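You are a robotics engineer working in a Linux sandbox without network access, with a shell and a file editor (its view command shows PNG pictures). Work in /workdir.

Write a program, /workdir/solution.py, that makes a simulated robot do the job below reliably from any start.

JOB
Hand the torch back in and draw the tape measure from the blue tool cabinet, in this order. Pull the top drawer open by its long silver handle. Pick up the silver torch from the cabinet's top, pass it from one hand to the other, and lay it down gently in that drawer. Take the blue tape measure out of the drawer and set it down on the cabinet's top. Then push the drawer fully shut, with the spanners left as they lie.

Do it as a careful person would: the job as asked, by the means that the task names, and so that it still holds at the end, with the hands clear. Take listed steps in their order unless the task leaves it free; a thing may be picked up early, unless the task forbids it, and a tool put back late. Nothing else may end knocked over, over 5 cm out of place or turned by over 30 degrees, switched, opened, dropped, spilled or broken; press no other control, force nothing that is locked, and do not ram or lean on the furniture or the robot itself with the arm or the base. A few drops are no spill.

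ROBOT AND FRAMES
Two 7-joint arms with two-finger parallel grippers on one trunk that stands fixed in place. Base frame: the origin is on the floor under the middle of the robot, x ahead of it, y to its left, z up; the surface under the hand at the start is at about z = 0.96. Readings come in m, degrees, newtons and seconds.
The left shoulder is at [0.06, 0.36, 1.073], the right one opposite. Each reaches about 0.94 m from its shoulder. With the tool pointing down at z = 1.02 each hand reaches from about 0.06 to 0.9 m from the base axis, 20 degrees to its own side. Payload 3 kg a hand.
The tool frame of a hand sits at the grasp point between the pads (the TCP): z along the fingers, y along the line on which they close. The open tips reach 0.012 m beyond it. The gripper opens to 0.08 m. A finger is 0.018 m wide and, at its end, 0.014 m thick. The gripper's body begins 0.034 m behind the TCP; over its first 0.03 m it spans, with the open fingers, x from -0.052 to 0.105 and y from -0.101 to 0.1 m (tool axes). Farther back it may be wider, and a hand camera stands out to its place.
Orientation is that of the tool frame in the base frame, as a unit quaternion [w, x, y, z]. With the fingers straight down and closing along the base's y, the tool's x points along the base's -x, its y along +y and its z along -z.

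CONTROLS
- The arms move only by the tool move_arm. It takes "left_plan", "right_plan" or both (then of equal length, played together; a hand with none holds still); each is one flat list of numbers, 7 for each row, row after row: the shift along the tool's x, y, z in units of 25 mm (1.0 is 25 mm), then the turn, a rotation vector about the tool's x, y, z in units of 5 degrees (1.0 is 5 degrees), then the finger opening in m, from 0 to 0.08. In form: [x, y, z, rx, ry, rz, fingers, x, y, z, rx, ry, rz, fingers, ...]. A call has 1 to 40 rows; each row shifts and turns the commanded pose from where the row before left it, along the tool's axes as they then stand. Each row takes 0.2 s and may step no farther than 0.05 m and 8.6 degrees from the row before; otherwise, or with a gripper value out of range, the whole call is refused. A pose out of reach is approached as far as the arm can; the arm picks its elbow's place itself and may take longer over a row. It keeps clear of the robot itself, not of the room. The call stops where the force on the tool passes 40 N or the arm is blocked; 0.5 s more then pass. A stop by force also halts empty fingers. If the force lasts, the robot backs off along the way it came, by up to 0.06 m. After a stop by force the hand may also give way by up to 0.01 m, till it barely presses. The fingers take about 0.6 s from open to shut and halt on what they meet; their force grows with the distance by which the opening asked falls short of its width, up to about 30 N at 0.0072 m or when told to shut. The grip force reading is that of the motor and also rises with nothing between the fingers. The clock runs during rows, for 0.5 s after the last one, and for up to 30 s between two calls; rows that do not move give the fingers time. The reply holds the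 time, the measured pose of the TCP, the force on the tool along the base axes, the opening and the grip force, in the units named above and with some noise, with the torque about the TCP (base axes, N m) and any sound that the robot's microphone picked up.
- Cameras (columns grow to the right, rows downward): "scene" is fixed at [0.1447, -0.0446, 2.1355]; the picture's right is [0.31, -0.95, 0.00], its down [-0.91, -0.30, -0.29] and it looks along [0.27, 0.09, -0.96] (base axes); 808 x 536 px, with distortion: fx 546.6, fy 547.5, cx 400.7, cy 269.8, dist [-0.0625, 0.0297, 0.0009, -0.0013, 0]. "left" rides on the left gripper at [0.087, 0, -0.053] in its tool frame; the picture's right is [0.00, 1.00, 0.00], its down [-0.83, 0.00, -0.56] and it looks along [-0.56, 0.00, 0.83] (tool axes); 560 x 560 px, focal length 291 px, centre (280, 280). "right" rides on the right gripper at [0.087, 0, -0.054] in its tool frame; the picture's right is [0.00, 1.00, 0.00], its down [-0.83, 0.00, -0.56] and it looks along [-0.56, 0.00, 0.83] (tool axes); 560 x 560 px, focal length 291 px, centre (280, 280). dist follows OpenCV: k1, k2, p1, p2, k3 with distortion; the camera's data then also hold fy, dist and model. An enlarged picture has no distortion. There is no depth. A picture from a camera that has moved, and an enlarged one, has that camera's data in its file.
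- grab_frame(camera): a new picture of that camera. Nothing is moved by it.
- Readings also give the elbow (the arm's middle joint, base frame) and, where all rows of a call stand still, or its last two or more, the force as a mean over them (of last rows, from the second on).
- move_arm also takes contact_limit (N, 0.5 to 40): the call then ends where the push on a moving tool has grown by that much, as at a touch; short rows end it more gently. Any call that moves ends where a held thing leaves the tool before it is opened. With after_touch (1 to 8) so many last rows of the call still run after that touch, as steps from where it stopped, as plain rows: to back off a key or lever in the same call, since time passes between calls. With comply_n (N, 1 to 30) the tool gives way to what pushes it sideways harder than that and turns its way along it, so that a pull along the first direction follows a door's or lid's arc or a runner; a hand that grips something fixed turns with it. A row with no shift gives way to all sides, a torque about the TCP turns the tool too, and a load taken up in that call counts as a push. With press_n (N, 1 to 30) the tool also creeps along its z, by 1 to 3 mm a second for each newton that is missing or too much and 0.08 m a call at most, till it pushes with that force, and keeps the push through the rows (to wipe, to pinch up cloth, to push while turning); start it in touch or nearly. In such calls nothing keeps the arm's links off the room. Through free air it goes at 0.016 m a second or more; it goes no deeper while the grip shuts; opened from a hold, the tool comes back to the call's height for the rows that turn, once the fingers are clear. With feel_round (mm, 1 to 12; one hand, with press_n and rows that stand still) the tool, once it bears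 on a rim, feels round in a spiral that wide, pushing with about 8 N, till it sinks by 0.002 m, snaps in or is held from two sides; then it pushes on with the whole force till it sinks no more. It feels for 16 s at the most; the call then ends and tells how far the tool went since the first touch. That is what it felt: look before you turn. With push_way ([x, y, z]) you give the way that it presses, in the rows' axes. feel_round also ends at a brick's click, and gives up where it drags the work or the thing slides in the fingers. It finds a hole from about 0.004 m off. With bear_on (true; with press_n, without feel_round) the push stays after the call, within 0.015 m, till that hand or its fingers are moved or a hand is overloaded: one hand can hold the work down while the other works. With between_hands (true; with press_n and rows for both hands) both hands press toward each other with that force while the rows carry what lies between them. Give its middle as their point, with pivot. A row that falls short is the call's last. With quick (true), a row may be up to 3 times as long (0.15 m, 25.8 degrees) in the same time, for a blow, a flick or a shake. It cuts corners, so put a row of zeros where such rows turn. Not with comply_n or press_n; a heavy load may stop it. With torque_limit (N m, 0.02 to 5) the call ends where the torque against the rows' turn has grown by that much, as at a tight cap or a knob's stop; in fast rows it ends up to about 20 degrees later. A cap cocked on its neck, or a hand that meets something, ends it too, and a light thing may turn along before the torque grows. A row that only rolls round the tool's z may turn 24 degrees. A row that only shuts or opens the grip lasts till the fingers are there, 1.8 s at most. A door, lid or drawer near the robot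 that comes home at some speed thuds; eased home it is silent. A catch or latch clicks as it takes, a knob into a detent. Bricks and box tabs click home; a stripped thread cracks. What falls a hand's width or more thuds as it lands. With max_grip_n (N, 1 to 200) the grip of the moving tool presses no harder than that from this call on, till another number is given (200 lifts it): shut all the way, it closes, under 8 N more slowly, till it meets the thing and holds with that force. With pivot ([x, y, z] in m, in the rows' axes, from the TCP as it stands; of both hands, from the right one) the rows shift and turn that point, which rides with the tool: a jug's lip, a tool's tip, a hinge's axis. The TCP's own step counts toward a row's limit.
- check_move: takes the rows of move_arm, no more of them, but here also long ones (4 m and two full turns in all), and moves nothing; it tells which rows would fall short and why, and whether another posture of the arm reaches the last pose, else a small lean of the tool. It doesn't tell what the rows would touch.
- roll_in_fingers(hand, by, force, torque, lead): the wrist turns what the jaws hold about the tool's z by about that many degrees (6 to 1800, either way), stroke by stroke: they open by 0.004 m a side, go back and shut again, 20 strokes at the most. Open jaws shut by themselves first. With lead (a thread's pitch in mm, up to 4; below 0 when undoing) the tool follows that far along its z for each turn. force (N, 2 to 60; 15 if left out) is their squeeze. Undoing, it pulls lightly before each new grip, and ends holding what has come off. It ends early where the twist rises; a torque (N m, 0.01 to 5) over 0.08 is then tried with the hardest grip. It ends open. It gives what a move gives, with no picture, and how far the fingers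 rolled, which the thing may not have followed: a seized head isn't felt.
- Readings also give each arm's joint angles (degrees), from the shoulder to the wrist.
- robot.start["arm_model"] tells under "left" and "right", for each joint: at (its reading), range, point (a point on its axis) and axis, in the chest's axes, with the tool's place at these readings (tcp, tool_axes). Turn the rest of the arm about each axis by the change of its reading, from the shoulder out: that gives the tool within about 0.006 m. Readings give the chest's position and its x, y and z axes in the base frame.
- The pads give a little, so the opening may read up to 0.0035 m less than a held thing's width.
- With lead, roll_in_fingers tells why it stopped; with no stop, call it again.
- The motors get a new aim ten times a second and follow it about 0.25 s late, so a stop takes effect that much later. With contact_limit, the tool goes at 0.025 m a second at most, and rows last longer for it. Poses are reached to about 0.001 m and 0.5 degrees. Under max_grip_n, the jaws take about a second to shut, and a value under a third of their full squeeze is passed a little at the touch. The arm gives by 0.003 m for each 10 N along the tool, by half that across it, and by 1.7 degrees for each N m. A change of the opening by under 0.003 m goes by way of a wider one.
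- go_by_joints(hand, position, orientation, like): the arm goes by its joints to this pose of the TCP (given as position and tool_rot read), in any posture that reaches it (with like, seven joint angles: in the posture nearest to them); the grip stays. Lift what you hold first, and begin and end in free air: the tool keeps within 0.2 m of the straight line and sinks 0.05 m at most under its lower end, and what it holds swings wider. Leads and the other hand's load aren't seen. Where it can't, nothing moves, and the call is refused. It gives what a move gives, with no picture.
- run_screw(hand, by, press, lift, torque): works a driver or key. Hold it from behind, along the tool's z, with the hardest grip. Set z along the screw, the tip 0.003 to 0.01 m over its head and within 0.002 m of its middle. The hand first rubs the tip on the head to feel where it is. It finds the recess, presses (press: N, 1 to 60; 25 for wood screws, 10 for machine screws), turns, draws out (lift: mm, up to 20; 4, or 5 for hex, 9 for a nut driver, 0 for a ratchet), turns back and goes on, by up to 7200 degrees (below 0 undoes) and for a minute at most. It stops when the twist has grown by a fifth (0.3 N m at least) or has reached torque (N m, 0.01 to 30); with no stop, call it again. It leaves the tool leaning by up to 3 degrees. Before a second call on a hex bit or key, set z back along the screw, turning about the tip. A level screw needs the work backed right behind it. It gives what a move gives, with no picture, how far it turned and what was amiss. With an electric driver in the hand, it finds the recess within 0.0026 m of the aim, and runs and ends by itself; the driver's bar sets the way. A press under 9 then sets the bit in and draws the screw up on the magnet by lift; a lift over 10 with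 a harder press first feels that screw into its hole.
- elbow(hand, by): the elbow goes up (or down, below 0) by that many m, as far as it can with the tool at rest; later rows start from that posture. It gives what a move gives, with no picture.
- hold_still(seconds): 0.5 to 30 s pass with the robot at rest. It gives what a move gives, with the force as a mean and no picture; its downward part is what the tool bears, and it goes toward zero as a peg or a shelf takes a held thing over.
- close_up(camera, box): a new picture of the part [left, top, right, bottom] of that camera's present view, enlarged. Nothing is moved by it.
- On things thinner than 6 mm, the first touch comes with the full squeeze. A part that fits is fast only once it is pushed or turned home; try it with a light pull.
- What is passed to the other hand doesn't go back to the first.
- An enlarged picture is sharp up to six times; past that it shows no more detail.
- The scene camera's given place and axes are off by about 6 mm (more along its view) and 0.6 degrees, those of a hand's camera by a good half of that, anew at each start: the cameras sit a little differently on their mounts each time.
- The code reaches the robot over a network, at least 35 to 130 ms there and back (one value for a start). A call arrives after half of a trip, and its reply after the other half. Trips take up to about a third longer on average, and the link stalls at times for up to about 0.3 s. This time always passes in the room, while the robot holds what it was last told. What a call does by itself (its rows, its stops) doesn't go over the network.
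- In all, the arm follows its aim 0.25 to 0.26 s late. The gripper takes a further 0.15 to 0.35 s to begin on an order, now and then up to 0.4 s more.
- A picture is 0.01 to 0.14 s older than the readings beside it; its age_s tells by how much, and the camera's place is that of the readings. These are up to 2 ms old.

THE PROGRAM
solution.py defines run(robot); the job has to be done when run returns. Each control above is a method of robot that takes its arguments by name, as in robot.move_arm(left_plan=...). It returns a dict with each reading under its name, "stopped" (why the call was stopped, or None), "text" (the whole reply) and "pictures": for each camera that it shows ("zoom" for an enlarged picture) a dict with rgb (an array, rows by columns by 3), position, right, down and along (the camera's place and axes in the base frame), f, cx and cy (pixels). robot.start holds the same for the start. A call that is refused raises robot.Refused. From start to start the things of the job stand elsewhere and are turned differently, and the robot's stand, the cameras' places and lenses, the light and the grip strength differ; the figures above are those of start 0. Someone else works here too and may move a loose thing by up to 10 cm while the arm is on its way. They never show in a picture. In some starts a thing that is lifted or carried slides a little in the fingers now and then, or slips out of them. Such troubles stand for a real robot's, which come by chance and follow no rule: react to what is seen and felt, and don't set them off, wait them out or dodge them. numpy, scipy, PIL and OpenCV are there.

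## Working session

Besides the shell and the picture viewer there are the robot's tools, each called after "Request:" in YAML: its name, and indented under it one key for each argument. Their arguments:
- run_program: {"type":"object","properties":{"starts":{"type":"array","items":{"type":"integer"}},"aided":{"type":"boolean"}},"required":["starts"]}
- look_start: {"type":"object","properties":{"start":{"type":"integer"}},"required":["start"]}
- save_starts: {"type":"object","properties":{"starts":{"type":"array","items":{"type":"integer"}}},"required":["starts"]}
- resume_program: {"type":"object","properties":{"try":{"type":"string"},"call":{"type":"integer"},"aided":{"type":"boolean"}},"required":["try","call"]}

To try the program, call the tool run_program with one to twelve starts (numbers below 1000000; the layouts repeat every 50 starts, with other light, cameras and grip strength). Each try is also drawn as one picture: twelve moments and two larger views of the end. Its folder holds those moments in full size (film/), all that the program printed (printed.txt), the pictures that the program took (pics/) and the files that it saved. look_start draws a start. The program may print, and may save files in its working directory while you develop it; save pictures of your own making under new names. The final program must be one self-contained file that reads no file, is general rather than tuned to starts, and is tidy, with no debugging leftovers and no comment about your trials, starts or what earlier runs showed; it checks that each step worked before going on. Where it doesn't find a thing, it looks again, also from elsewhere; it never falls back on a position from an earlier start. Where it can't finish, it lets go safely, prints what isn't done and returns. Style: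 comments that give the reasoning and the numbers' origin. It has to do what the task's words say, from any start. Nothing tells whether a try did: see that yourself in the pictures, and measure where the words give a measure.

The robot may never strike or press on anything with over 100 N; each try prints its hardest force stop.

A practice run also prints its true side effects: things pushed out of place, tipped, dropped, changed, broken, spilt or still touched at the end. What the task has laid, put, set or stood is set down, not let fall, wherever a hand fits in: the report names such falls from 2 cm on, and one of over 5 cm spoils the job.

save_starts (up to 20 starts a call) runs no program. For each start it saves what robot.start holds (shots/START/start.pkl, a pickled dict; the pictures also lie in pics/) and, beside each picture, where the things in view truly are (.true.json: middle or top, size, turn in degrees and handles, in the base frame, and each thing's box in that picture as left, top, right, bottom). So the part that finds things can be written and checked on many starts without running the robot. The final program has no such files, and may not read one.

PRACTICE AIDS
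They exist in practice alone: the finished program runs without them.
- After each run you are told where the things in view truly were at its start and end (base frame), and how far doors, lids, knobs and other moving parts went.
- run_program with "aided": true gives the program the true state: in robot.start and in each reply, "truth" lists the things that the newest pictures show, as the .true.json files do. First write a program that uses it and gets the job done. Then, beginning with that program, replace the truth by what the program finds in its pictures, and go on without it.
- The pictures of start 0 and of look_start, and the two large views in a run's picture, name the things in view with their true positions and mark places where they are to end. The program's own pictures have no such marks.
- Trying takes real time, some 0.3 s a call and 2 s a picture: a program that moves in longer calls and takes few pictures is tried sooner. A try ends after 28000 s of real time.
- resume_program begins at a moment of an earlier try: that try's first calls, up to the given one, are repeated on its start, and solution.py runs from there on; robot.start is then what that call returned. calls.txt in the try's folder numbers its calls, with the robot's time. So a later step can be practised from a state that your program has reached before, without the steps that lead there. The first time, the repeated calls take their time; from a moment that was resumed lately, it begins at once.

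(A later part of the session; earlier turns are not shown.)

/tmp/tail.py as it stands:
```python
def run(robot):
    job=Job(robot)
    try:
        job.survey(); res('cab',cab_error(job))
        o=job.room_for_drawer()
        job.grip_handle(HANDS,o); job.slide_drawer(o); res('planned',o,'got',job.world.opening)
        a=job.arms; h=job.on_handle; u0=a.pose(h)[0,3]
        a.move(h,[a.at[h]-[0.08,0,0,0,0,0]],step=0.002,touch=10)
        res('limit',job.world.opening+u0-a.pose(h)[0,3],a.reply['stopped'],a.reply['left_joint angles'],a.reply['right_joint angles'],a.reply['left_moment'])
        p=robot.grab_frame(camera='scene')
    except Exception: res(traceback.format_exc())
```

Request:
run_program:
  starts: [1,5,6,7,8,9]
  aided: true

```text
start 1: the program crashed; ended at 5 s after 1 calls; force stops 0; side effects: none; picture: runs/022_start1/film.png
truly, at the start (base frame, m): top tool cabinet drawer middle [0.671, 0.01, 0.872], slid to 0.0 (shut 0.0, open 0.375); torch middle [0.663, 0.101, 0.982], turned -20.0 degrees; tool cabinet top top [0.77, 0.01, 0.96], turned -90.0 degrees; oil can middle [0.67, -0.24, 1.053], turned -80.0 degrees; measuring jug middle [0.9, -0.23, 1.032], turned -60.0 degrees
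truly, at the end (base frame, m): top tool cabinet drawer middle [0.671, 0.01, 0.872], slid to 0.0 (shut 0.0, open 0.375); torch middle [0.663, 0.101, 0.982], turned -20.0 degrees; tool cabinet top top [0.77, 0.01, 0.96], turned -90.0 degrees; oil can middle [0.67, -0.24, 1.053], turned -80.0 degrees; measuring jug middle [0.9, -0.23, 1.032], turned -60.0 degrees
truly, parts that move: top tool cabinet drawer slides from 0 (shut) to 375 (open) mm: 0 at the start, 0 to 0 on the way, 0 at the end
       ~~~~^^^^^^^
  File "solution.py", line 1598, in run
    step()
    ~~~~^^
  File "solution.py", line 1216, in survey
    arms.move(hand, [arms.at[hand] + max(0, 1.27 - arms.at[hand][2]) * UP])
    ~~~~~~~~~^^^^^^^^^^^^^^^^^^^^^^^^^^^^^^^^^^^^^^^^^^^^^^^^^^^^^^^^^^^^^^
  File "solution.py", line 1016, in move
    self.reply = self.robot.move_arm(**self.plan(hand, part), **limit)
                 ~~~~~~~~~~~~~~~~~~~^^^^^^^^^^^^^^^^^^^^^^^^^^^^^^^^^^
  File "solution.py", line 1646, in call
    log('#%d t%.0f %s %s' % (s.calls, rep['time_s'], h[0].upper(), 'n%d' % (len(kw[h + '_plan']) // 7) if k == 'move_arm' else k[:5]), st[:3], st[3:].round(), 'w%.4f' % rep[h + '_gripper_width'], 'F', rep[h + '_ft_force'],
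    ~~~^^^^^^^^^^^^^^^^^^^^^^^^^^^^^^^^^^^^^^^^^^^^^^^^^^^^^^^^^^^^^^^^^^^^^^^^^^^^^^^^^^^^^^^^^^^^^^^^^^^^^^^^^^^^^^^^^^^^^^^^^^^^^^^^^^^^^^^^^^^^^^^^^^^^^^^^^^^^^^^^^^^^^^^^^^^^^^^^^^^^^^^^^^^^^^^^^^^^^^^^^^^^^^^^^^^^^^^
        'q', np.round(rep[h + '_joint angles']).astype(int), 'T%s' % kw['contact_limit'] if 'contact_limit' in kw else '', (rep['stopped'] or '')[:130], 'SHORT' if 'out of reach' in rep['text'] else '',
        ^^^^^^^^^^^^^^^^^^^^^^^^^^^^^^^^^^^^^^^^^^^^^^^^^^^^^^^^^^^^^^^^^^^^^^^^^^^^^^^^^^^^^^^^^^^^^^^^^^^^^^^^^^^^^^^^^^^^^^^^^^^^^^^^^^^^^^^^^^^^^^^^^^^^^^^^^^^^^^^^^^^^^^^^^^^^^^^^^^^^^^^^^^^^^^^^^^
        [l for l in rep['text'].split('\n') if 'sound' in l or 'heard' in l][:1] or '')
        ^^^^^^^^^^^^^^^^^^^^^^^^^^^^^^^^^^^^^^^^^^^^^^^^^^^^^^^^^^^^^^^^^^^^^^^^^^^^^^^
  File "solution.py", line 1618, in log
    with open('log.txt', 'a') as f: print(*a, file=f)
                                    ~~~~~^^^^^^^^^^^^
TypeError: print() got an unexpected keyword argument 'file'

During handling of the above exception, another exception occurred:

Traceback (most recent call last):
  File "solution.py", line 1732, in run
    except Exception: res(traceback.format_exc()[-900:])
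                      ~~~^^^^^^^^^^^^^^^^^^^^^^^^^^^^^^^
  File "solution.py", line 1620, in res
    log('RES', *a)
    ~~~^^^^^^^^^^^
  File "solution.py", line 1618, in log
    with open('log.txt', 'a') as f: print(*a, file=f)
                                    ~~~~~^^^^^^^^^^^^
TypeError: print() got an unexpected keyword argument 'file'

start 5: the program crashed; ended at 6 s after 1 calls; force stops 0; side effects: none; picture: runs/022_start5/film.png
truly, at the start (base frame, m): top tool cabinet drawer middle [0.621, -0.04, 0.872], slid to 0.0 (shut 0.0, open 0.375); torch middle [0.642, 0.213, 0.982], turned 12.0 degrees; tool cabinet top top [0.72, -0.04, 0.96], turned -90.0 degrees; oil can middle [0.552, -0.23, 1.053], turned -80.0 degrees; measuring jug middle [0.85, -0.28, 1.032], turned -60.0 degrees
truly, at the end (base frame, m): top tool cabinet drawer middle [0.621, -0.04, 0.872], slid to 0.0 (shut 0.0, open 0.375); torch middle [0.642, 0.213, 0.982], turned 12.0 degrees; tool cabinet top top [0.72, -0.04, 0.96], turned -90.0 degrees; oil can middle [0.552, -0.23, 1.053], turned -80.0 degrees; measuring jug middle [0.85, -0.28, 1.032], turned -60.0 degrees
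truly, parts that move: top tool cabinet drawer slides from 0 (shut) to 375 (open) mm: 0 at the start, 0 to 0 on the way, 0 at the end
       ~~~~^^^^^^^
  File "solution.py", line 1598, in run
    step()
    ~~~~^^
  File "solution.py", line 1216, in survey
    arms.move(hand, [arms.at[hand] + max(0, 1.27 - arms.at[hand][2]) * UP])
    ~~~~~~~~~^^^^^^^^^^^^^^^^^^^^^^^^^^^^^^^^^^^^^^^^^^^^^^^^^^^^^^^^^^^^^^
  File "solution.py", line 1016, in move
    self.reply = self.robot.move_arm(**self.plan(hand, part), **limit)
                 ~~~~~~~~~~~~~~~~~~~^^^^^^^^^^^^^^^^^^^^^^^^^^^^^^^^^^
  File "solution.py", line 1646, in call
    log('#%d t%.0f %s %s' % (s.calls, rep['time_s'], h[0].upper(), 'n%d' % (len(kw[h + '_plan']) // 7) if k == 'move_arm' else k[:5]), st[:3], st[3:].round(), 'w%.4f' % rep[h + '_gripper_width'], 'F', rep[h + '_ft_force'],
    ~~~^^^^^^^^^^^^^^^^^^^^^^^^^^^^^^^^^^^^^^^^^^^^^^^^^^^^^^^^^^^^^^^^^^^^^^^^^^^^^^^^^^^^^^^^^^^^^^^^^^^^^^^^^^^^^^^^^^^^^^^^^^^^^^^^^^^^^^^^^^^^^^^^^^^^^^^^^^^^^^^^^^^^^^^^^^^^^^^^^^^^^^^^^^^^^^^^^^^^^^^^^^^^^^^^^^^^^^^
        'q', np.round(rep[h + '_joint angles']).astype(int), 'T%s' % kw['contact_limit'] if 'contact_limit' in kw else '', (rep['stopped'] or '')[:130], 'SHORT' if 'out of reach' in rep['text'] else '',
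        ^^^^^^^^^^^^^^^^^^^^^^^^^^^^^^^^^^^^^^^^^^^^^^^^^^^^^^^^^^^^^^^^^^^^^^^^^^^^^^^^^^^^^^^^^^^^^^^^^^^^^^^^^^^^^^^^^^^^^^^^^^^^^^^^^^^^^^^^^^^^^^^^^^^^^^^^^^^^^^^^^^^^^^^^^^^^^^^^^^^^^^^^^^^^^^^^^^
        [l for l in rep['text'].split('\n') if 'sound' in l or 'heard' in l][:1] or '')
        ^^^^^^^^^^^^^^^^^^^^^^^^^^^^^^^^^^^^^^^^^^^^^^^^^^^^^^^^^^^^^^^^^^^^^^^^^^^^^^^
  File "solution.py", line 1618, in log
    with open('log.txt', 'a') as f: print(*a, file=f)
                                    ~~~~~^^^^^^^^^^^^
TypeError: print() got an unexpected keyword argument 'file'

During handling of the above exception, another exception occurred:

Traceback (most recent call last):
  File "solution.py", line 1732, in run
    except Exception: res(traceback.format_exc()[-900:])
                      ~~~^^^^^^^^^^^^^^^^^^^^^^^^^^^^^^^
  File "solution.py", line 1620, in res
    log('RES', *a)
    ~~~^^^^^^^^^^^
  File "solution.py", line 1618, in log
    with open('log.txt', 'a') as f: print(*a, file=f)
                                    ~~~~~^^^^^^^^^^^^
TypeError: print() got an unexpected keyword argument 'file'

start 6: the program crashed; ended at 5 s after 1 calls; force stops 0; side effects: none; picture: runs/022_start6/film.png
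truly, at the start (base frame, m): top tool cabinet drawer middle [0.771, -0.04, 0.872], slid to 0.0 (shut 0.0, open 0.375); torch middle [0.824, 0.18, 0.982], turned -143.0 degrees; tool cabinet top top [0.87, -0.04, 0.96], turned -90.0 degrees; oil can middle [0.722, -0.23, 1.053], turned -80.0 degrees
truly, at the end (base frame, m): top tool cabinet drawer middle [0.771, -0.04, 0.872], slid to 0.0 (shut 0.0, open 0.375); torch middle [0.824, 0.18, 0.982], turned -143.0 degrees; tool cabinet top top [0.87, -0.04, 0.96], turned -90.0 degrees; oil can middle [0.722, -0.23, 1.053], turned -80.0 degrees
truly, parts that move: top tool cabinet drawer slides from 0 (shut) to 375 (open) mm: 0 at the start, 0 to 0 on the way, 0 at the end
       ~~~~^^^^^^^
  File "solution.py", line 1598, in run
    step()
    ~~~~^^
  File "solution.py", line 1216, in survey
    arms.move(hand, [arms.at[hand] + max(0, 1.27 - arms.at[hand][2]) * UP])
    ~~~~~~~~~^^^^^^^^^^^^^^^^^^^^^^^^^^^^^^^^^^^^^^^^^^^^^^^^^^^^^^^^^^^^^^
  File "solution.py", line 1016, in move
    self.reply = self.robot.move_arm(**self.plan(hand, part), **limit)
                 ~~~~~~~~~~~~~~~~~~~^^^^^^^^^^^^^^^^^^^^^^^^^^^^^^^^^^
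  File "solution.py", line 1646, in call
    log('#%d t%.0f %s %s' % (s.calls, rep['time_s'], h[0].upper(), 'n%d' % (len(kw[h + '_plan']) // 7) if k == 'move_arm' else k[:5]), st[:3], st[3:].round(), 'w%.4f' % rep[h + '_gripper_width'], 'F', rep[h + '_ft_force'],
    ~~~^^^^^^^^^^^^^^^^^^^^^^^^^^^^^^^^^^^^^^^^^^^^^^^^^^^^^^^^^^^^^^^^^^^^^^^^^^^^^^^^^^^^^^^^^^^^^^^^^^^^^^^^^^^^^^^^^^^^^^^^^^^^^^^^^^^^^^^^^^^^^^^^^^^^^^^^^^^^^^^^^^^^^^^^^^^^^^^^^^^^^^^^^^^^^^^^^^^^^^^^^^^^^^^^^^^^^^^
        'q', np.round(rep[h + '_joint angles']).astype(int), 'T%s' % kw['contact_limit'] if 'contact_limit' in kw else '', (rep['stopped'] or '')[:130], 'SHORT' if 'out of reach' in rep['text'] else '',
        ^^^^^^^^^^^^^^^^^^^^^^^^^^^^^^^^^^^^^^^^^^^^^^^^^^^^^^^^^^^^^^^^^^^^^^^^^^^^^^^^^^^^^^^^^^^^^^^^^^^^^^^^^^^^^^^^^^^^^^^^^^^^^^^^^^^^^^^^^^^^^^^^^^^^^^^^^^^^^^^^^^^^^^^^^^^^^^^^^^^^^^^^^^^^^^^^^^
        [l for l in rep['text'].split('\n') if 'sound' in l or 'heard' in l][:1] or '')
        ^^^^^^^^^^^^^^^^^^^^^^^^^^^^^^^^^^^^^^^^^^^^^^^^^^^^^^^^^^^^^^^^^^^^^^^^^^^^^^^
  File "solution.py", line 1618, in log
    with open('log.txt', 'a') as f: print(*a, file=f)
                                    ~~~~~^^^^^^^^^^^^
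TypeError: print() got an unexpected keyword argument 'file'

During handling of the above exception, another exception occurred:

Traceback (most recent call last):
  File "solution.py", line 1732, in run
    except Exception: res(traceback.format_exc()[-900:])
                      ~~~^^^^^^^^^^^^^^^^^^^^^^^^^^^^^^^
  File "solution.py", line 1620, in res
    log('RES', *a)
    ~~~^^^^^^^^^^^
  File "solution.py", line 1618, in log
    with open('log.txt', 'a') as f: print(*a, file=f)
                                    ~~~~~^^^^^^^^^^^^
TypeError: print() got an unexpected keyword argument 'file'

start 7: the program crashed; ended at 5 s after 1 calls; force stops 0; side effects: none; picture: runs/022_start7/film.png
truly, at the start (base frame, m): top tool cabinet drawer middle [0.621, 0.01, 0.872], slid to 0.0 (shut 0.0, open 0.375); torch middle [0.767, 0.26, 0.982], turned -28.0 degrees; tool cabinet top top [0.72, 0.01, 0.96], turned -90.0 degrees; oil can middle [0.62, -0.114, 1.053], turned -80.0 degrees; measuring jug middle [0.85, -0.23, 1.032], turned -60.0 degrees
truly, at the end (base frame, m): top tool cabinet drawer middle [0.621, 0.01, 0.872], slid to 0.0 (shut 0.0, open 0.375); torch middle [0.767, 0.26, 0.982], turned -28.0 degrees; tool cabinet top top [0.72, 0.01, 0.96], turned -90.0 degrees; oil can middle [0.62, -0.114, 1.053], turned -80.0 degrees; measuring jug middle [0.85, -0.23, 1.032], turned -60.0 degrees
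truly, parts that move: top tool cabinet drawer slides from 0 (shut) to 375 (open) mm: 0 at the start, 0 to 0 on the way, 0 at the end
       ~~~~^^^^^^^
  File "solution.py", line 1598, in run
    step()
    ~~~~^^
  File "solution.py", line 1216, in survey
    arms.move(hand, [arms.at[hand] + max(0, 1.27 - arms.at[hand][2]) * UP])
    ~~~~~~~~~^^^^^^^^^^^^^^^^^^^^^^^^^^^^^^^^^^^^^^^^^^^^^^^^^^^^^^^^^^^^^^
  File "solution.py", line 1016, in move
    self.reply = self.robot.move_arm(**self.plan(hand, part), **limit)
                 ~~~~~~~~~~~~~~~~~~~^^^^^^^^^^^^^^^^^^^^^^^^^^^^^^^^^^
  File "solution.py", line 1646, in call
    log('#%d t%.0f %s %s' % (s.calls, rep['time_s'], h[0].upper(), 'n%d' % (len(kw[h + '_plan']) // 7) if k == 'move_arm' else k[:5]), st[:3], st[3:].round(), 'w%.4f' % rep[h + '_gripper_width'], 'F', rep[h + '_ft_force'],
    ~~~^^^^^^^^^^^^^^^^^^^^^^^^^^^^^^^^^^^^^^^^^^^^^^^^^^^^^^^^^^^^^^^^^^^^^^^^^^^^^^^^^^^^^^^^^^^^^^^^^^^^^^^^^^^^^^^^^^^^^^^^^^^^^^^^^^^^^^^^^^^^^^^^^^^^^^^^^^^^^^^^^^^^^^^^^^^^^^^^^^^^^^^^^^^^^^^^^^^^^^^^^^^^^^^^^^^^^^^
        'q', np.round(rep[h + '_joint angles']).astype(int), 'T%s' % kw['contact_limit'] if 'contact_limit' in kw else '', (rep['stopped'] or '')[:130], 'SHORT' if 'out of reach' in rep['text'] else '',
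        ^^^^^^^^^^^^^^^^^^^^^^^^^^^^^^^^^^^^^^^^^^^^^^^^^^^^^^^^^^^^^^^^^^^^^^^^^^^^^^^^^^^^^^^^^^^^^^^^^^^^^^^^^^^^^^^^^^^^^^^^^^^^^^^^^^^^^^^^^^^^^^^^^^^^^^^^^^^^^^^^^^^^^^^^^^^^^^^^^^^^^^^^^^^^^^^^^^
        [l for l in rep['text'].split('\n') if 'sound' in l or 'heard' in l][:1] or '')
        ^^^^^^^^^^^^^^^^^^^^^^^^^^^^^^^^^^^^^^^^^^^^^^^^^^^^^^^^^^^^^^^^^^^^^^^^^^^^^^^
  File "solution.py", line 1618, in log
    with open('log.txt', 'a') as f: print(*a, file=f)
                                    ~~~~~^^^^^^^^^^^^
TypeError: print() got an unexpected keyword argument 'file'

During handling of the above exception, another exception occurred:

Traceback (most recent call last):
  File "solution.py", line 1732, in run
    except Exception: res(traceback.format_exc()[-900:])
                      ~~~^^^^^^^^^^^^^^^^^^^^^^^^^^^^^^^
  File "solution.py", line 1620, in res
    log('RES', *a)
    ~~~^^^^^^^^^^^
  File "solution.py", line 1618, in log
    with open('log.txt', 'a') as f: print(*a, file=f)
                                    ~~~~~^^^^^^^^^^^^
TypeError: print() got an unexpected keyword argument 'file'

start 8: the program crashed; ended at 6 s after 1 calls; force stops 0; side effects: none; picture: runs/022_start8/film.png
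truly, at the start (base frame, m): top tool cabinet drawer middle [0.571, 0.06, 0.872], slid to -0.0 (shut 0.0, open 0.375); torch middle [0.764, 0.035, 0.982], turned -119.0 degrees; tool cabinet top top [0.67, 0.06, 0.96], turned -90.0 degrees; oil can middle [0.57, -0.178, 1.053], turned -80.0 degrees; measuring jug middle [0.8, -0.18, 1.032], turned -60.0 degrees
truly, at the end (base frame, m): top tool cabinet drawer middle [0.571, 0.06, 0.872], slid to -0.0 (shut 0.0, open 0.375); torch middle [0.764, 0.035, 0.982], turned -119.0 degrees; tool cabinet top top [0.67, 0.06, 0.96], turned -90.0 degrees; oil can middle [0.57, -0.178, 1.053], turned -80.0 degrees; measuring jug middle [0.8, -0.18, 1.032], turned -60.0 degrees
truly, parts that move: top tool cabinet drawer slides from 0 (shut) to 375 (open) mm: -0 at the start, -0 to -0 on the way, -0 at the end
       ~~~~^^^^^^^
  File "solution.py", line 1598, in run
    step()
    ~~~~^^
  File "solution.py", line 1216, in survey
    arms.move(hand, [arms.at[hand] + max(0, 1.27 - arms.at[hand][2]) * UP])
    ~~~~~~~~~^^^^^^^^^^^^^^^^^^^^^^^^^^^^^^^^^^^^^^^^^^^^^^^^^^^^^^^^^^^^^^
  File "solution.py", line 1016, in move
    self.reply = self.robot.move_arm(**self.plan(hand, part), **limit)
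                 ~~~~~~~~~~~~~~~~~~~^^^^^^^^^^^^^^^^^^^^^^^^^^^^^^^^^^
  File "solution.py", line 1646, in call
    log('#%d t%.0f %s %s' % (s.calls, rep['time_s'], h[0].upper(), 'n%d' % (len(kw[h + '_plan']) // 7) if k == 'move_arm' else k[:5]), st[:3], st[3:].round(), 'w%.4f' % rep[h + '_gripper_width'], 'F', rep[h + '_ft_force'],
    ~~~^^^^^^^^^^^^^^^^^^^^^^^^^^^^^^^^^^^^^^^^^^^^^^^^^^^^^^^^^^^^^^^^^^^^^^^^^^^^^^^^^^^^^^^^^^^^^^^^^^^^^^^^^^^^^^^^^^^^^^^^^^^^^^^^^^^^^^^^^^^^^^^^^^^^^^^^^^^^^^^^^^^^^^^^^^^^^^^^^^^^^^^^^^^^^^^^^^^^^^^^^^^^^^^^^^^^^^^
        'q', np.round(rep[h + '_joint angles']).astype(int), 'T%s' % kw['contact_limit'] if 'contact_limit' in kw else '', (rep['stopped'] or '')[:130], 'SHORT' if 'out of reach' in rep['text'] else '',
        ^^^^^^^^^^^^^^^^^^^^^^^^^^^^^^^^^^^^^^^^^^^^^^^^^^^^^^^^^^^^^^^^^^^^^^^^^^^^^^^^^^^^^^^^^^^^^^^^^^^^^^^^^^^^^^^^^^^^^^^^^^^^^^^^^^^^^^^^^^^^^^^^^^^^^^^^^^^^^^^^^^^^^^^^^^^^^^^^^^^^^^^^^^^^^^^^^^
        [l for l in rep['text'].split('\n') if 'sound' in l or 'heard' in l][:1] or '')
        ^^^^^^^^^^^^^^^^^^^^^^^^^^^^^^^^^^^^^^^^^^^^^^^^^^^^^^^^^^^^^^^^^^^^^^^^^^^^^^^
  File "solution.py", line 1618, in log
    with open('log.txt', 'a') as f: print(*a, file=f)
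                                    ~~~~~^^^^^^^^^^^^
TypeError: print() got an unexpected keyword argument 'file'

During handling of the above exception, another exception occurred:

Traceback (most recent call last):
  File "solution.py", line 1732, in run
    except Exception: res(traceback.format_exc()[-900:])
                      ~~~^^^^^^^^^^^^^^^^^^^^^^^^^^^^^^^
  File "solution.py", line 1620, in res
    log('RES', *a)
    ~~~^^^^^^^^^^^
  File "solution.py", line 1618, in log
    with open('log.txt', 'a') as f: print(*a, file=f)
                                    ~~~~~^^^^^^^^^^^^
TypeError: print() got an unexpected keyword argument 'file'

start 9: the program crashed; ended at 6 s after 1 calls; force stops 0; side effects: none; picture: runs/022_start9/film.png
truly, at the start (base frame, m): top tool cabinet drawer middle [0.621, 0.01, 0.872], slid to 0.0 (shut 0.0, open 0.375); torch middle [0.815, 0.11, 0.982], turned -146.0 degrees; tool cabinet top top [0.72, 0.01, 0.96], turned -90.0 degrees; oil can middle [0.62, -0.112, 1.053], turned -80.0 degrees; measuring jug middle [0.85, -0.23, 1.032], turned -60.0 degrees
truly, at the end (base frame, m): top tool cabinet drawer middle [0.621, 0.01, 0.872], slid to 0.0 (shut 0.0, open 0.375); torch middle [0.815, 0.11, 0.982], turned -146.0 degrees; tool cabinet top top [0.72, 0.01, 0.96], turned -90.0 degrees; oil can middle [0.62, -0.112, 1.053], turned -80.0 degrees; measuring jug middle [0.85, -0.23, 1.032], turned -60.0 degrees
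truly, parts that move: top tool cabinet drawer slides from 0 (shut) to 375 (open) mm: 0 at the start, 0 to 0 on the way, 0 at the end
       ~~~~^^^^^^^
  File "solution.py", line 1598, in run
    step()
    ~~~~^^
  File "solution.py", line 1216, in survey
    arms.move(hand, [arms.at[hand] + max(0, 1.27 - arms.at[hand][2]) * UP])
    ~~~~~~~~~^^^^^^^^^^^^^^^^^^^^^^^^^^^^^^^^^^^^^^^^^^^^^^^^^^^^^^^^^^^^^^
  File "solution.py", line 1016, in move
    self.reply = self.robot.move_arm(**self.plan(hand, part), **limit)
                 ~~~~~~~~~~~~~~~~~~~^^^^^^^^^^^^^^^^^^^^^^^^^^^^^^^^^^
  File "solution.py", line 1646, in call
    log('#%d t%.0f %s %s' % (s.calls, rep['time_s'], h[0].upper(), 'n%d' % (len(kw[h + '_plan']) // 7) if k == 'move_arm' else k[:5]), st[:3], st[3:].round(), 'w%.4f' % rep[h + '_gripper_width'], 'F', rep[h + '_ft_force'],
    ~~~^^^^^^^^^^^^^^^^^^^^^^^^^^^^^^^^^^^^^^^^^^^^^^^^^^^^^^^^^^^^^^^^^^^^^^^^^^^^^^^^^^^^^^^^^^^^^^^^^^^^^^^^^^^^^^^^^^^^^^^^^^^^^^^^^^^^^^^^^^^^^^^^^^^^^^^^^^^^^^^^^^^^^^^^^^^^^^^^^^^^^^^^^^^^^^^^^^^^^^^^^^^^^^^^^^^^^^^
        'q', np.round(rep[h + '_joint angles']).astype(int), 'T%s' % kw['contact_limit'] if 'contact_limit' in kw else '', (rep['stopped'] or '')[:130], 'SHORT' if 'out of reach' in rep['text'] else '',
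        ^^^^^^^^^^^^^^^^^^^^^^^^^^^^^^^^^^^^^^^^^^^^^^^^^^^^^^^^^^^^^^^^^^^^^^^^^^^^^^^^^^^^^^^^^^^^^^^^^^^^^^^^^^^^^^^^^^^^^^^^^^^^^^^^^^^^^^^^^^^^^^^^^^^^^^^^^^^^^^^^^^^^^^^^^^^^^^^^^^^^^^^^^^^^^^^^^^
        [l for l in rep['text'].split('\n') if 'sound' in l or 'heard' in l][:1] or '')
        ^^^^^^^^^^^^^^^^^^^^^^^^^^^^^^^^^^^^^^^^^^^^^^^^^^^^^^^^^^^^^^^^^^^^^^^^^^^^^^^
  File "solution.py", line 1618, in log
    with open('log.txt', 'a') as f: print(*a, file=f)
                                    ~~~~~^^^^^^^^^^^^
TypeError: print() got an unexpected keyword argument 'file'

During handling of the above exception, another exception occurred:

Traceback (most recent call last):
  File "solution.py", line 1732, in run
    except Exception: res(traceback.format_exc()[-900:])
                      ~~~^^^^^^^^^^^^^^^^^^^^^^^^^^^^^^^
  File "solution.py", line 1620, in res
    log('RES', *a)
    ~~~^^^^^^^^^^^
  File "solution.py", line 1618, in log
    with open('log.txt', 'a') as f: print(*a, file=f)
                                    ~~~~~^^^^^^^^^^^^
TypeError: print() got an unexpected keyword argument 'file'
```

```bash
cd /workdir; dev/sm 22
```

```text
== 022_start1
== 022_start5
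== 022_start6
== 022_start7
== 022_start8
== 022_start9
```

```bash
cd /workdir && cat dev/tail.py && cat dev/hooks.py && cat dev/sm && cat dev/build.sh && wc -l dev/src/*
```

```text
_print = print
def print(*a): res('PRINT', *a)
_run = run
def run(robot):
    try: _run(robot); res('END')
    except Exception: res(traceback.format_exc()[-900:])
    res('cab', cab_error(DEV['job']), 'elbow-wall %.2f' % DEV.get('wall', 9), 'wall %.0f' % (time.time() - DEV['t0']))

# ======== DEV HOOKS ========
import pickle, time, traceback, copy
np.set_printoptions(precision=3, suppress=True, linewidth=200)
DEV = {'n': 0, 'truth': {}, 't0': time.time(), 'job': None}
def log(*a):
    with open('log.txt', 'a') as f: print(*a, file=f)
def res(*a):
    log('RES', *a)
    with open('res.txt', 'a') as f: print(*a, file=f)
def true_spot(name):
    t = DEV['truth'].get(name)
    if t is None: return None
    F = DEV['job'].arms.from_base
    return np.r_[placed(F, [t['centre']])[0], wrapped(t.get('yaw', 0) + heading(F[:3, 0])), t.get('tilt', 0)]
class Spy:
    def __init__(s, r):
        s.r, s.start, s.Refused = r, r.start, r.Refused; s.calls = 0; s.note(r.start)
    def note(s, rep):
        DEV['last'] = rep.get('truth')
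        for t in rep.get('truth') or []: DEV['truth'][t['name']] = t
    def __getattr__(s, k):
        def call(**kw):
            try: rep = getattr(s.r, k)(**kw)
            except s.Refused as e: log('  REFUSED', k, str(e)[:150]); raise
            s.calls += 1; s.note(rep)
            if k == 'check_move':
                if 'every row' not in rep['text']: log('  #%d check' % s.calls, list(kw)[0][:1], rep['text'].split('(', 1)[-1][:150])
            elif k in ('move_arm', 'elbow', 'go_by_joints'):
                h = kw.get('hand') or ('left' if 'left_plan' in kw else 'right'); j = DEV['job']; kw.setdefault(h + '_plan', [])
                if j and j.world:
                    e = placed(j.arms.from_base, [rep['left_elbow']])[0]; DEV['wall'] = min(DEV.get('wall', 9), (1.16 + .72 * e[0] - e[1]) / 1.232)
                w, x, y, z = rep[h + '_tool_rot']; P = shift(*rep[h + '_position']); P[:3, :3] = Rotation.from_quat([x, y, z, w]).as_matrix()
                st = stance_of(j.arms.from_base @ P) if j else 0
                log('#%d t%.0f %s %s' % (s.calls, rep['time_s'], h[0].upper(), 'n%d' % (len(kw[h + '_plan']) // 7) if k == 'move_arm' else k[:5]), st[:3], st[3:].round(), 'w%.4f' % rep[h + '_gripper_width'], 'F', rep[h + '_ft_force'],
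                    'q', np.round(rep[h + '_joint angles']).astype(int), 'T%s' % kw['contact_limit'] if 'contact_limit' in kw else '', (rep['stopped'] or '')[:130], 'SHORT' if 'out of reach' in rep['text'] else '',
                    [l for l in rep['text'].split('\n') if 'sound' in l or 'heard' in l][:1] or '')
                if j and j.arms.load[h] and rep.get('truth'):
                    ld = j.arms.load[h]; t = [t for t in rep['truth'] if t['name'].startswith(ld.name)]
                    if t:
                        e = (placed(np.linalg.inv(P), [t[0]['centre']])[0] - ld.grip[:3, 3]) * 1000
                        log('     inhand', e.round(1), 'yaw', round(wrapped(t[0].get('yaw', 0) - heading((P @ ld.grip)[:3, 0])), 1), 'tilt', t[0].get('tilt'), 'M', rep[h + '_moment'], 'pics', list(rep.get('pictures') or []))
            return rep
        return call
_view = Job.view
def _spy_view(self, hand, **kw):
    v = _view(self, hand, **kw); DEV['n'] += 1
    d = dict(picture={k: x for k, x in v.lens.items()}, frame=self.arms.from_base, mount=self.arms.mount[hand], screens=v.screens, hand=hand, opening=self.world.opening,
             blank=np.packbits(np.isnan(v.layers['light'])), truth=DEV.get('last'), pose={h: self.arms.pose(h) for h in HANDS}, load={h: tuple(l) if l else None for h, l in self.arms.load.items()},
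             where=[f.name for f in traceback.extract_stack()[-8:-1]])
    pickle.dump(d, open('v%02d.pkl' % DEV['n'], 'wb')); log('  view v%02d' % DEV['n'], hand, 'zoom' if kw else '', d['where'][-3:])
    return v
Job.view = _spy_view
def _wrap_find(name):
    f = globals()[name]
    def g(*a, **k):
        t = time.time(); out = f(*a, **k)
        if name == 'find_spanners': log('  ', name, [np.r_[p[:2, 3], heading(p[:3, 0])] for p in out], '%.1fs' % (time.time() - t))
        else:
            tn = {'find_torch': 'torch', 'find_tape': 'tape measure', 'find_oil_can': 'oil can', 'find_jug': 'measuring jug'}[name]
            log('  ', name, np.r_[out[0][:3, 3], heading(out[0][:3, 0])], 'q%.2f' % out[1], 'true', true_spot(tn), '%.1fs' % (time.time() - t))
        return out
    globals()[name] = g
for _n in ('find_torch', 'find_tape', 'find_oil_can', 'find_jug', 'find_spanners'): _wrap_find(_n)
FIND.update(torch=find_torch, tape=find_tape)
_init = Job.__init__
def _spy_init(self, robot):
    _init(self, Spy(robot)); DEV['job'] = self
Job.__init__ = _spy_init
def cab_error(job):
    t = DEV['truth'].get('tool cabinet top')
    if t:
        D = job.arms.from_base @ flat_pose([*t['top'][:2], t['yaw'] + 90], 0) @ shift(-0.23)
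        return np.r_[D[:2, 3] * 1000, heading(D[:3, 0])].round(2)
def _trace(cls, name):
    f = getattr(cls, name)
    def g(self, *a, **k):
        log('>>', name, [x for x in a if isinstance(x, (str, tuple)) and len(str(x)) < 30], 'wall %.0f' % (time.time() - DEV['t0']))
        out = f(self, *a, **k)
        if name == 'reach_for': log('<< grasp', out[0].hand, 'cost %.2f' % out[0].cost, out[0].stance, 'open %.3f' % out[0].opening, 'w', out[0].load.width, 'firm', out[0].firm)
        if name == 'look_again':
            p = self.world.things.get(a[1]); log('<< now', None if p is None else np.r_[p[:3, 3], heading(p[:3, 0])], 'true', true_spot({'tape': 'tape measure'}.get(a[1], a[1])))
        if name == 'measure_torch':
            p = self.arms.pose(a[0]) @ self.arms.load[a[0]].grip; log('<< slid', out, np.r_[p[:3, 3], heading(p[:3, 0]), np.degrees(np.arcsin(p[2, 0]))], 'true', true_spot('torch'))
        return out
    setattr(cls, name, g)
for _n in ('open_drawer', 'look_in_drawer', 'hand_in_torch', 'draw_tape', 'shut_drawer', 'look_for', 'reach_for', 'look_again', 'measure_torch', 'set_down', 'pass_torch', 'after_drop', 'leave'): _trace(Job, _n)
_note = Job.note
def _spy_note(self, name, pose, q):
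    log('   note', name, 'q%.2f' % q); return _note(self, name, pose, q)
Job.note = _spy_note
def save_state(job, name):
    a = job.arms; st = a.robot.start
    d = dict(arms={k: (x if k != 'load' else {h: tuple(l) if l else None for h, l in x.items()}) for k, x in a.__dict__.items() if k not in ('robot', 'reply')},
             world=job.world.__dict__, job={k: x for k, x in job.__dict__.items() if k not in ('arms', 'world')}, call=a.robot.calls,
             start={k: (x if k != 'pictures' else {c: {kk: (vv if kk != 'rgb' else np.zeros((len(vv), 1))) for kk, vv in p.items()} for c, p in x.items()}) for k, x in st.items()})
    pickle.dump(d, open('state_%s.pkl' % name, 'wb')); log('  state', name, 'call', a.robot.calls)
def resumed(robot, path):
    d = pickle.load(open(path, 'rb')); job = Job.__new__(Job); a = job.arms = Arms.__new__(Arms); a.__dict__.update(d['arms'])
    a.load = {h: Load(*l) if l else None for h, l in a.load.items()}
    a.robot = Spy(robot); a.reply = robot.hold_still(seconds=0.5); a.robot.start = d['start']
    job.world = World.__new__(World); job.world.__dict__.update(d['world']); job.__dict__.update(d['job']); DEV['job'] = job
    return job
def _saving(name):
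    f = getattr(Job, name)
    def g(self, *a, **k):
        save_state(self, name); return f(self, *a, **k)
    setattr(Job, name, g)
for _n in ('look_in_drawer', 'hand_in_torch', 'draw_tape', 'shut_drawer'): _saving(_n)

_lid = Job.look_in_drawer
def _spy_lid(self, hand):
    _lid(self, hand); t = true_spot('tape measure'); o = self.world.opening; p = self.world.things.get('tape')
    res('open %.3f' % o, 'tape true', None if t is None else 'depth %.3f lat %.3f yaw %.0f' % (t[0], t[1], t[3]), 'err', None if p is None or t is None else ((p[:2, 3] - t[:2]) * 1000).round(), 'spanners', len(self.world.spanners))
Job.look_in_drawer = _spy_lid
#!/usr/bin/env python3
# sm RUN: notable lines of each try of that run
import sys,glob,re
import numpy as np
for d in sorted(glob.glob('/workdir/runs/%03d_*'%int(sys.argv[1])),key=lambda d:int(d.split('start')[1])):
    print('==',d.split('/')[-1]); last=np.zeros(3); prev=''; tb=[]; call=''
    for l in open(d+'/log.txt'):
        l=re.sub(' +',' ',l.strip()).replace('[ ','[').replace(' ]',']')
        if l.startswith('#') and 'check' not in l: call=l.split()[0]
        if l.startswith('inhand'):
            e=np.array(re.findall(r'[-\d.]+',l.split(']')[0]),float)
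            if np.linalg.norm(e-last)>5: print('  ',call,l[:48])
            last=e
        elif l.startswith('>> reach_for'): last=np.zeros(3)
        elif 'stopped in' in l and not ('T3' in l and 'as much as was asked' in l) or 'SHORT' in l or 'thud' in l:
            print('  ',re.sub(r' q \[.*?\]','',re.sub(r'stopped in row (\d+) \(\w+ hand\)',r'STOP\1',l).replace('the force on the tool changed by as much as was asked','touch').split('; the comm')[0])[:150])
        elif l.startswith('>> look_for') or l.startswith('<< slid') or l.startswith('REFUSED'): print('  ',call,l[:130])
        elif l.startswith('RES') and not l.startswith('RES Trace'): print('  ',l[4:150])
        elif re.match(r'\S*(Error|Stuck|Dropped|Refused)\b',l): print('  !!',prev[:80],l[:150])
        if l.startswith('File'): prev=l.split(',',1)[1]
#!/bin/bash
# build.sh [tail.py ...]: solution.py from the parts, with dev hooks if a tail is named
cd /workdir; cat dev/src/p*.py > solution.py
if [ -n "$1" ]; then cat dev/hooks.py "$@" >> solution.py; fi
python3 -m py_compile solution.py && python3 -m pyflakes solution.py 2>/dev/null | head
  128 dev/src/p1_geometry.py
  350 dev/src/p2_vision.py
  464 dev/src/p3_model.py
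  144 dev/src/p4_arms.py
  525 dev/src/p5_job.py
 1611 total
```

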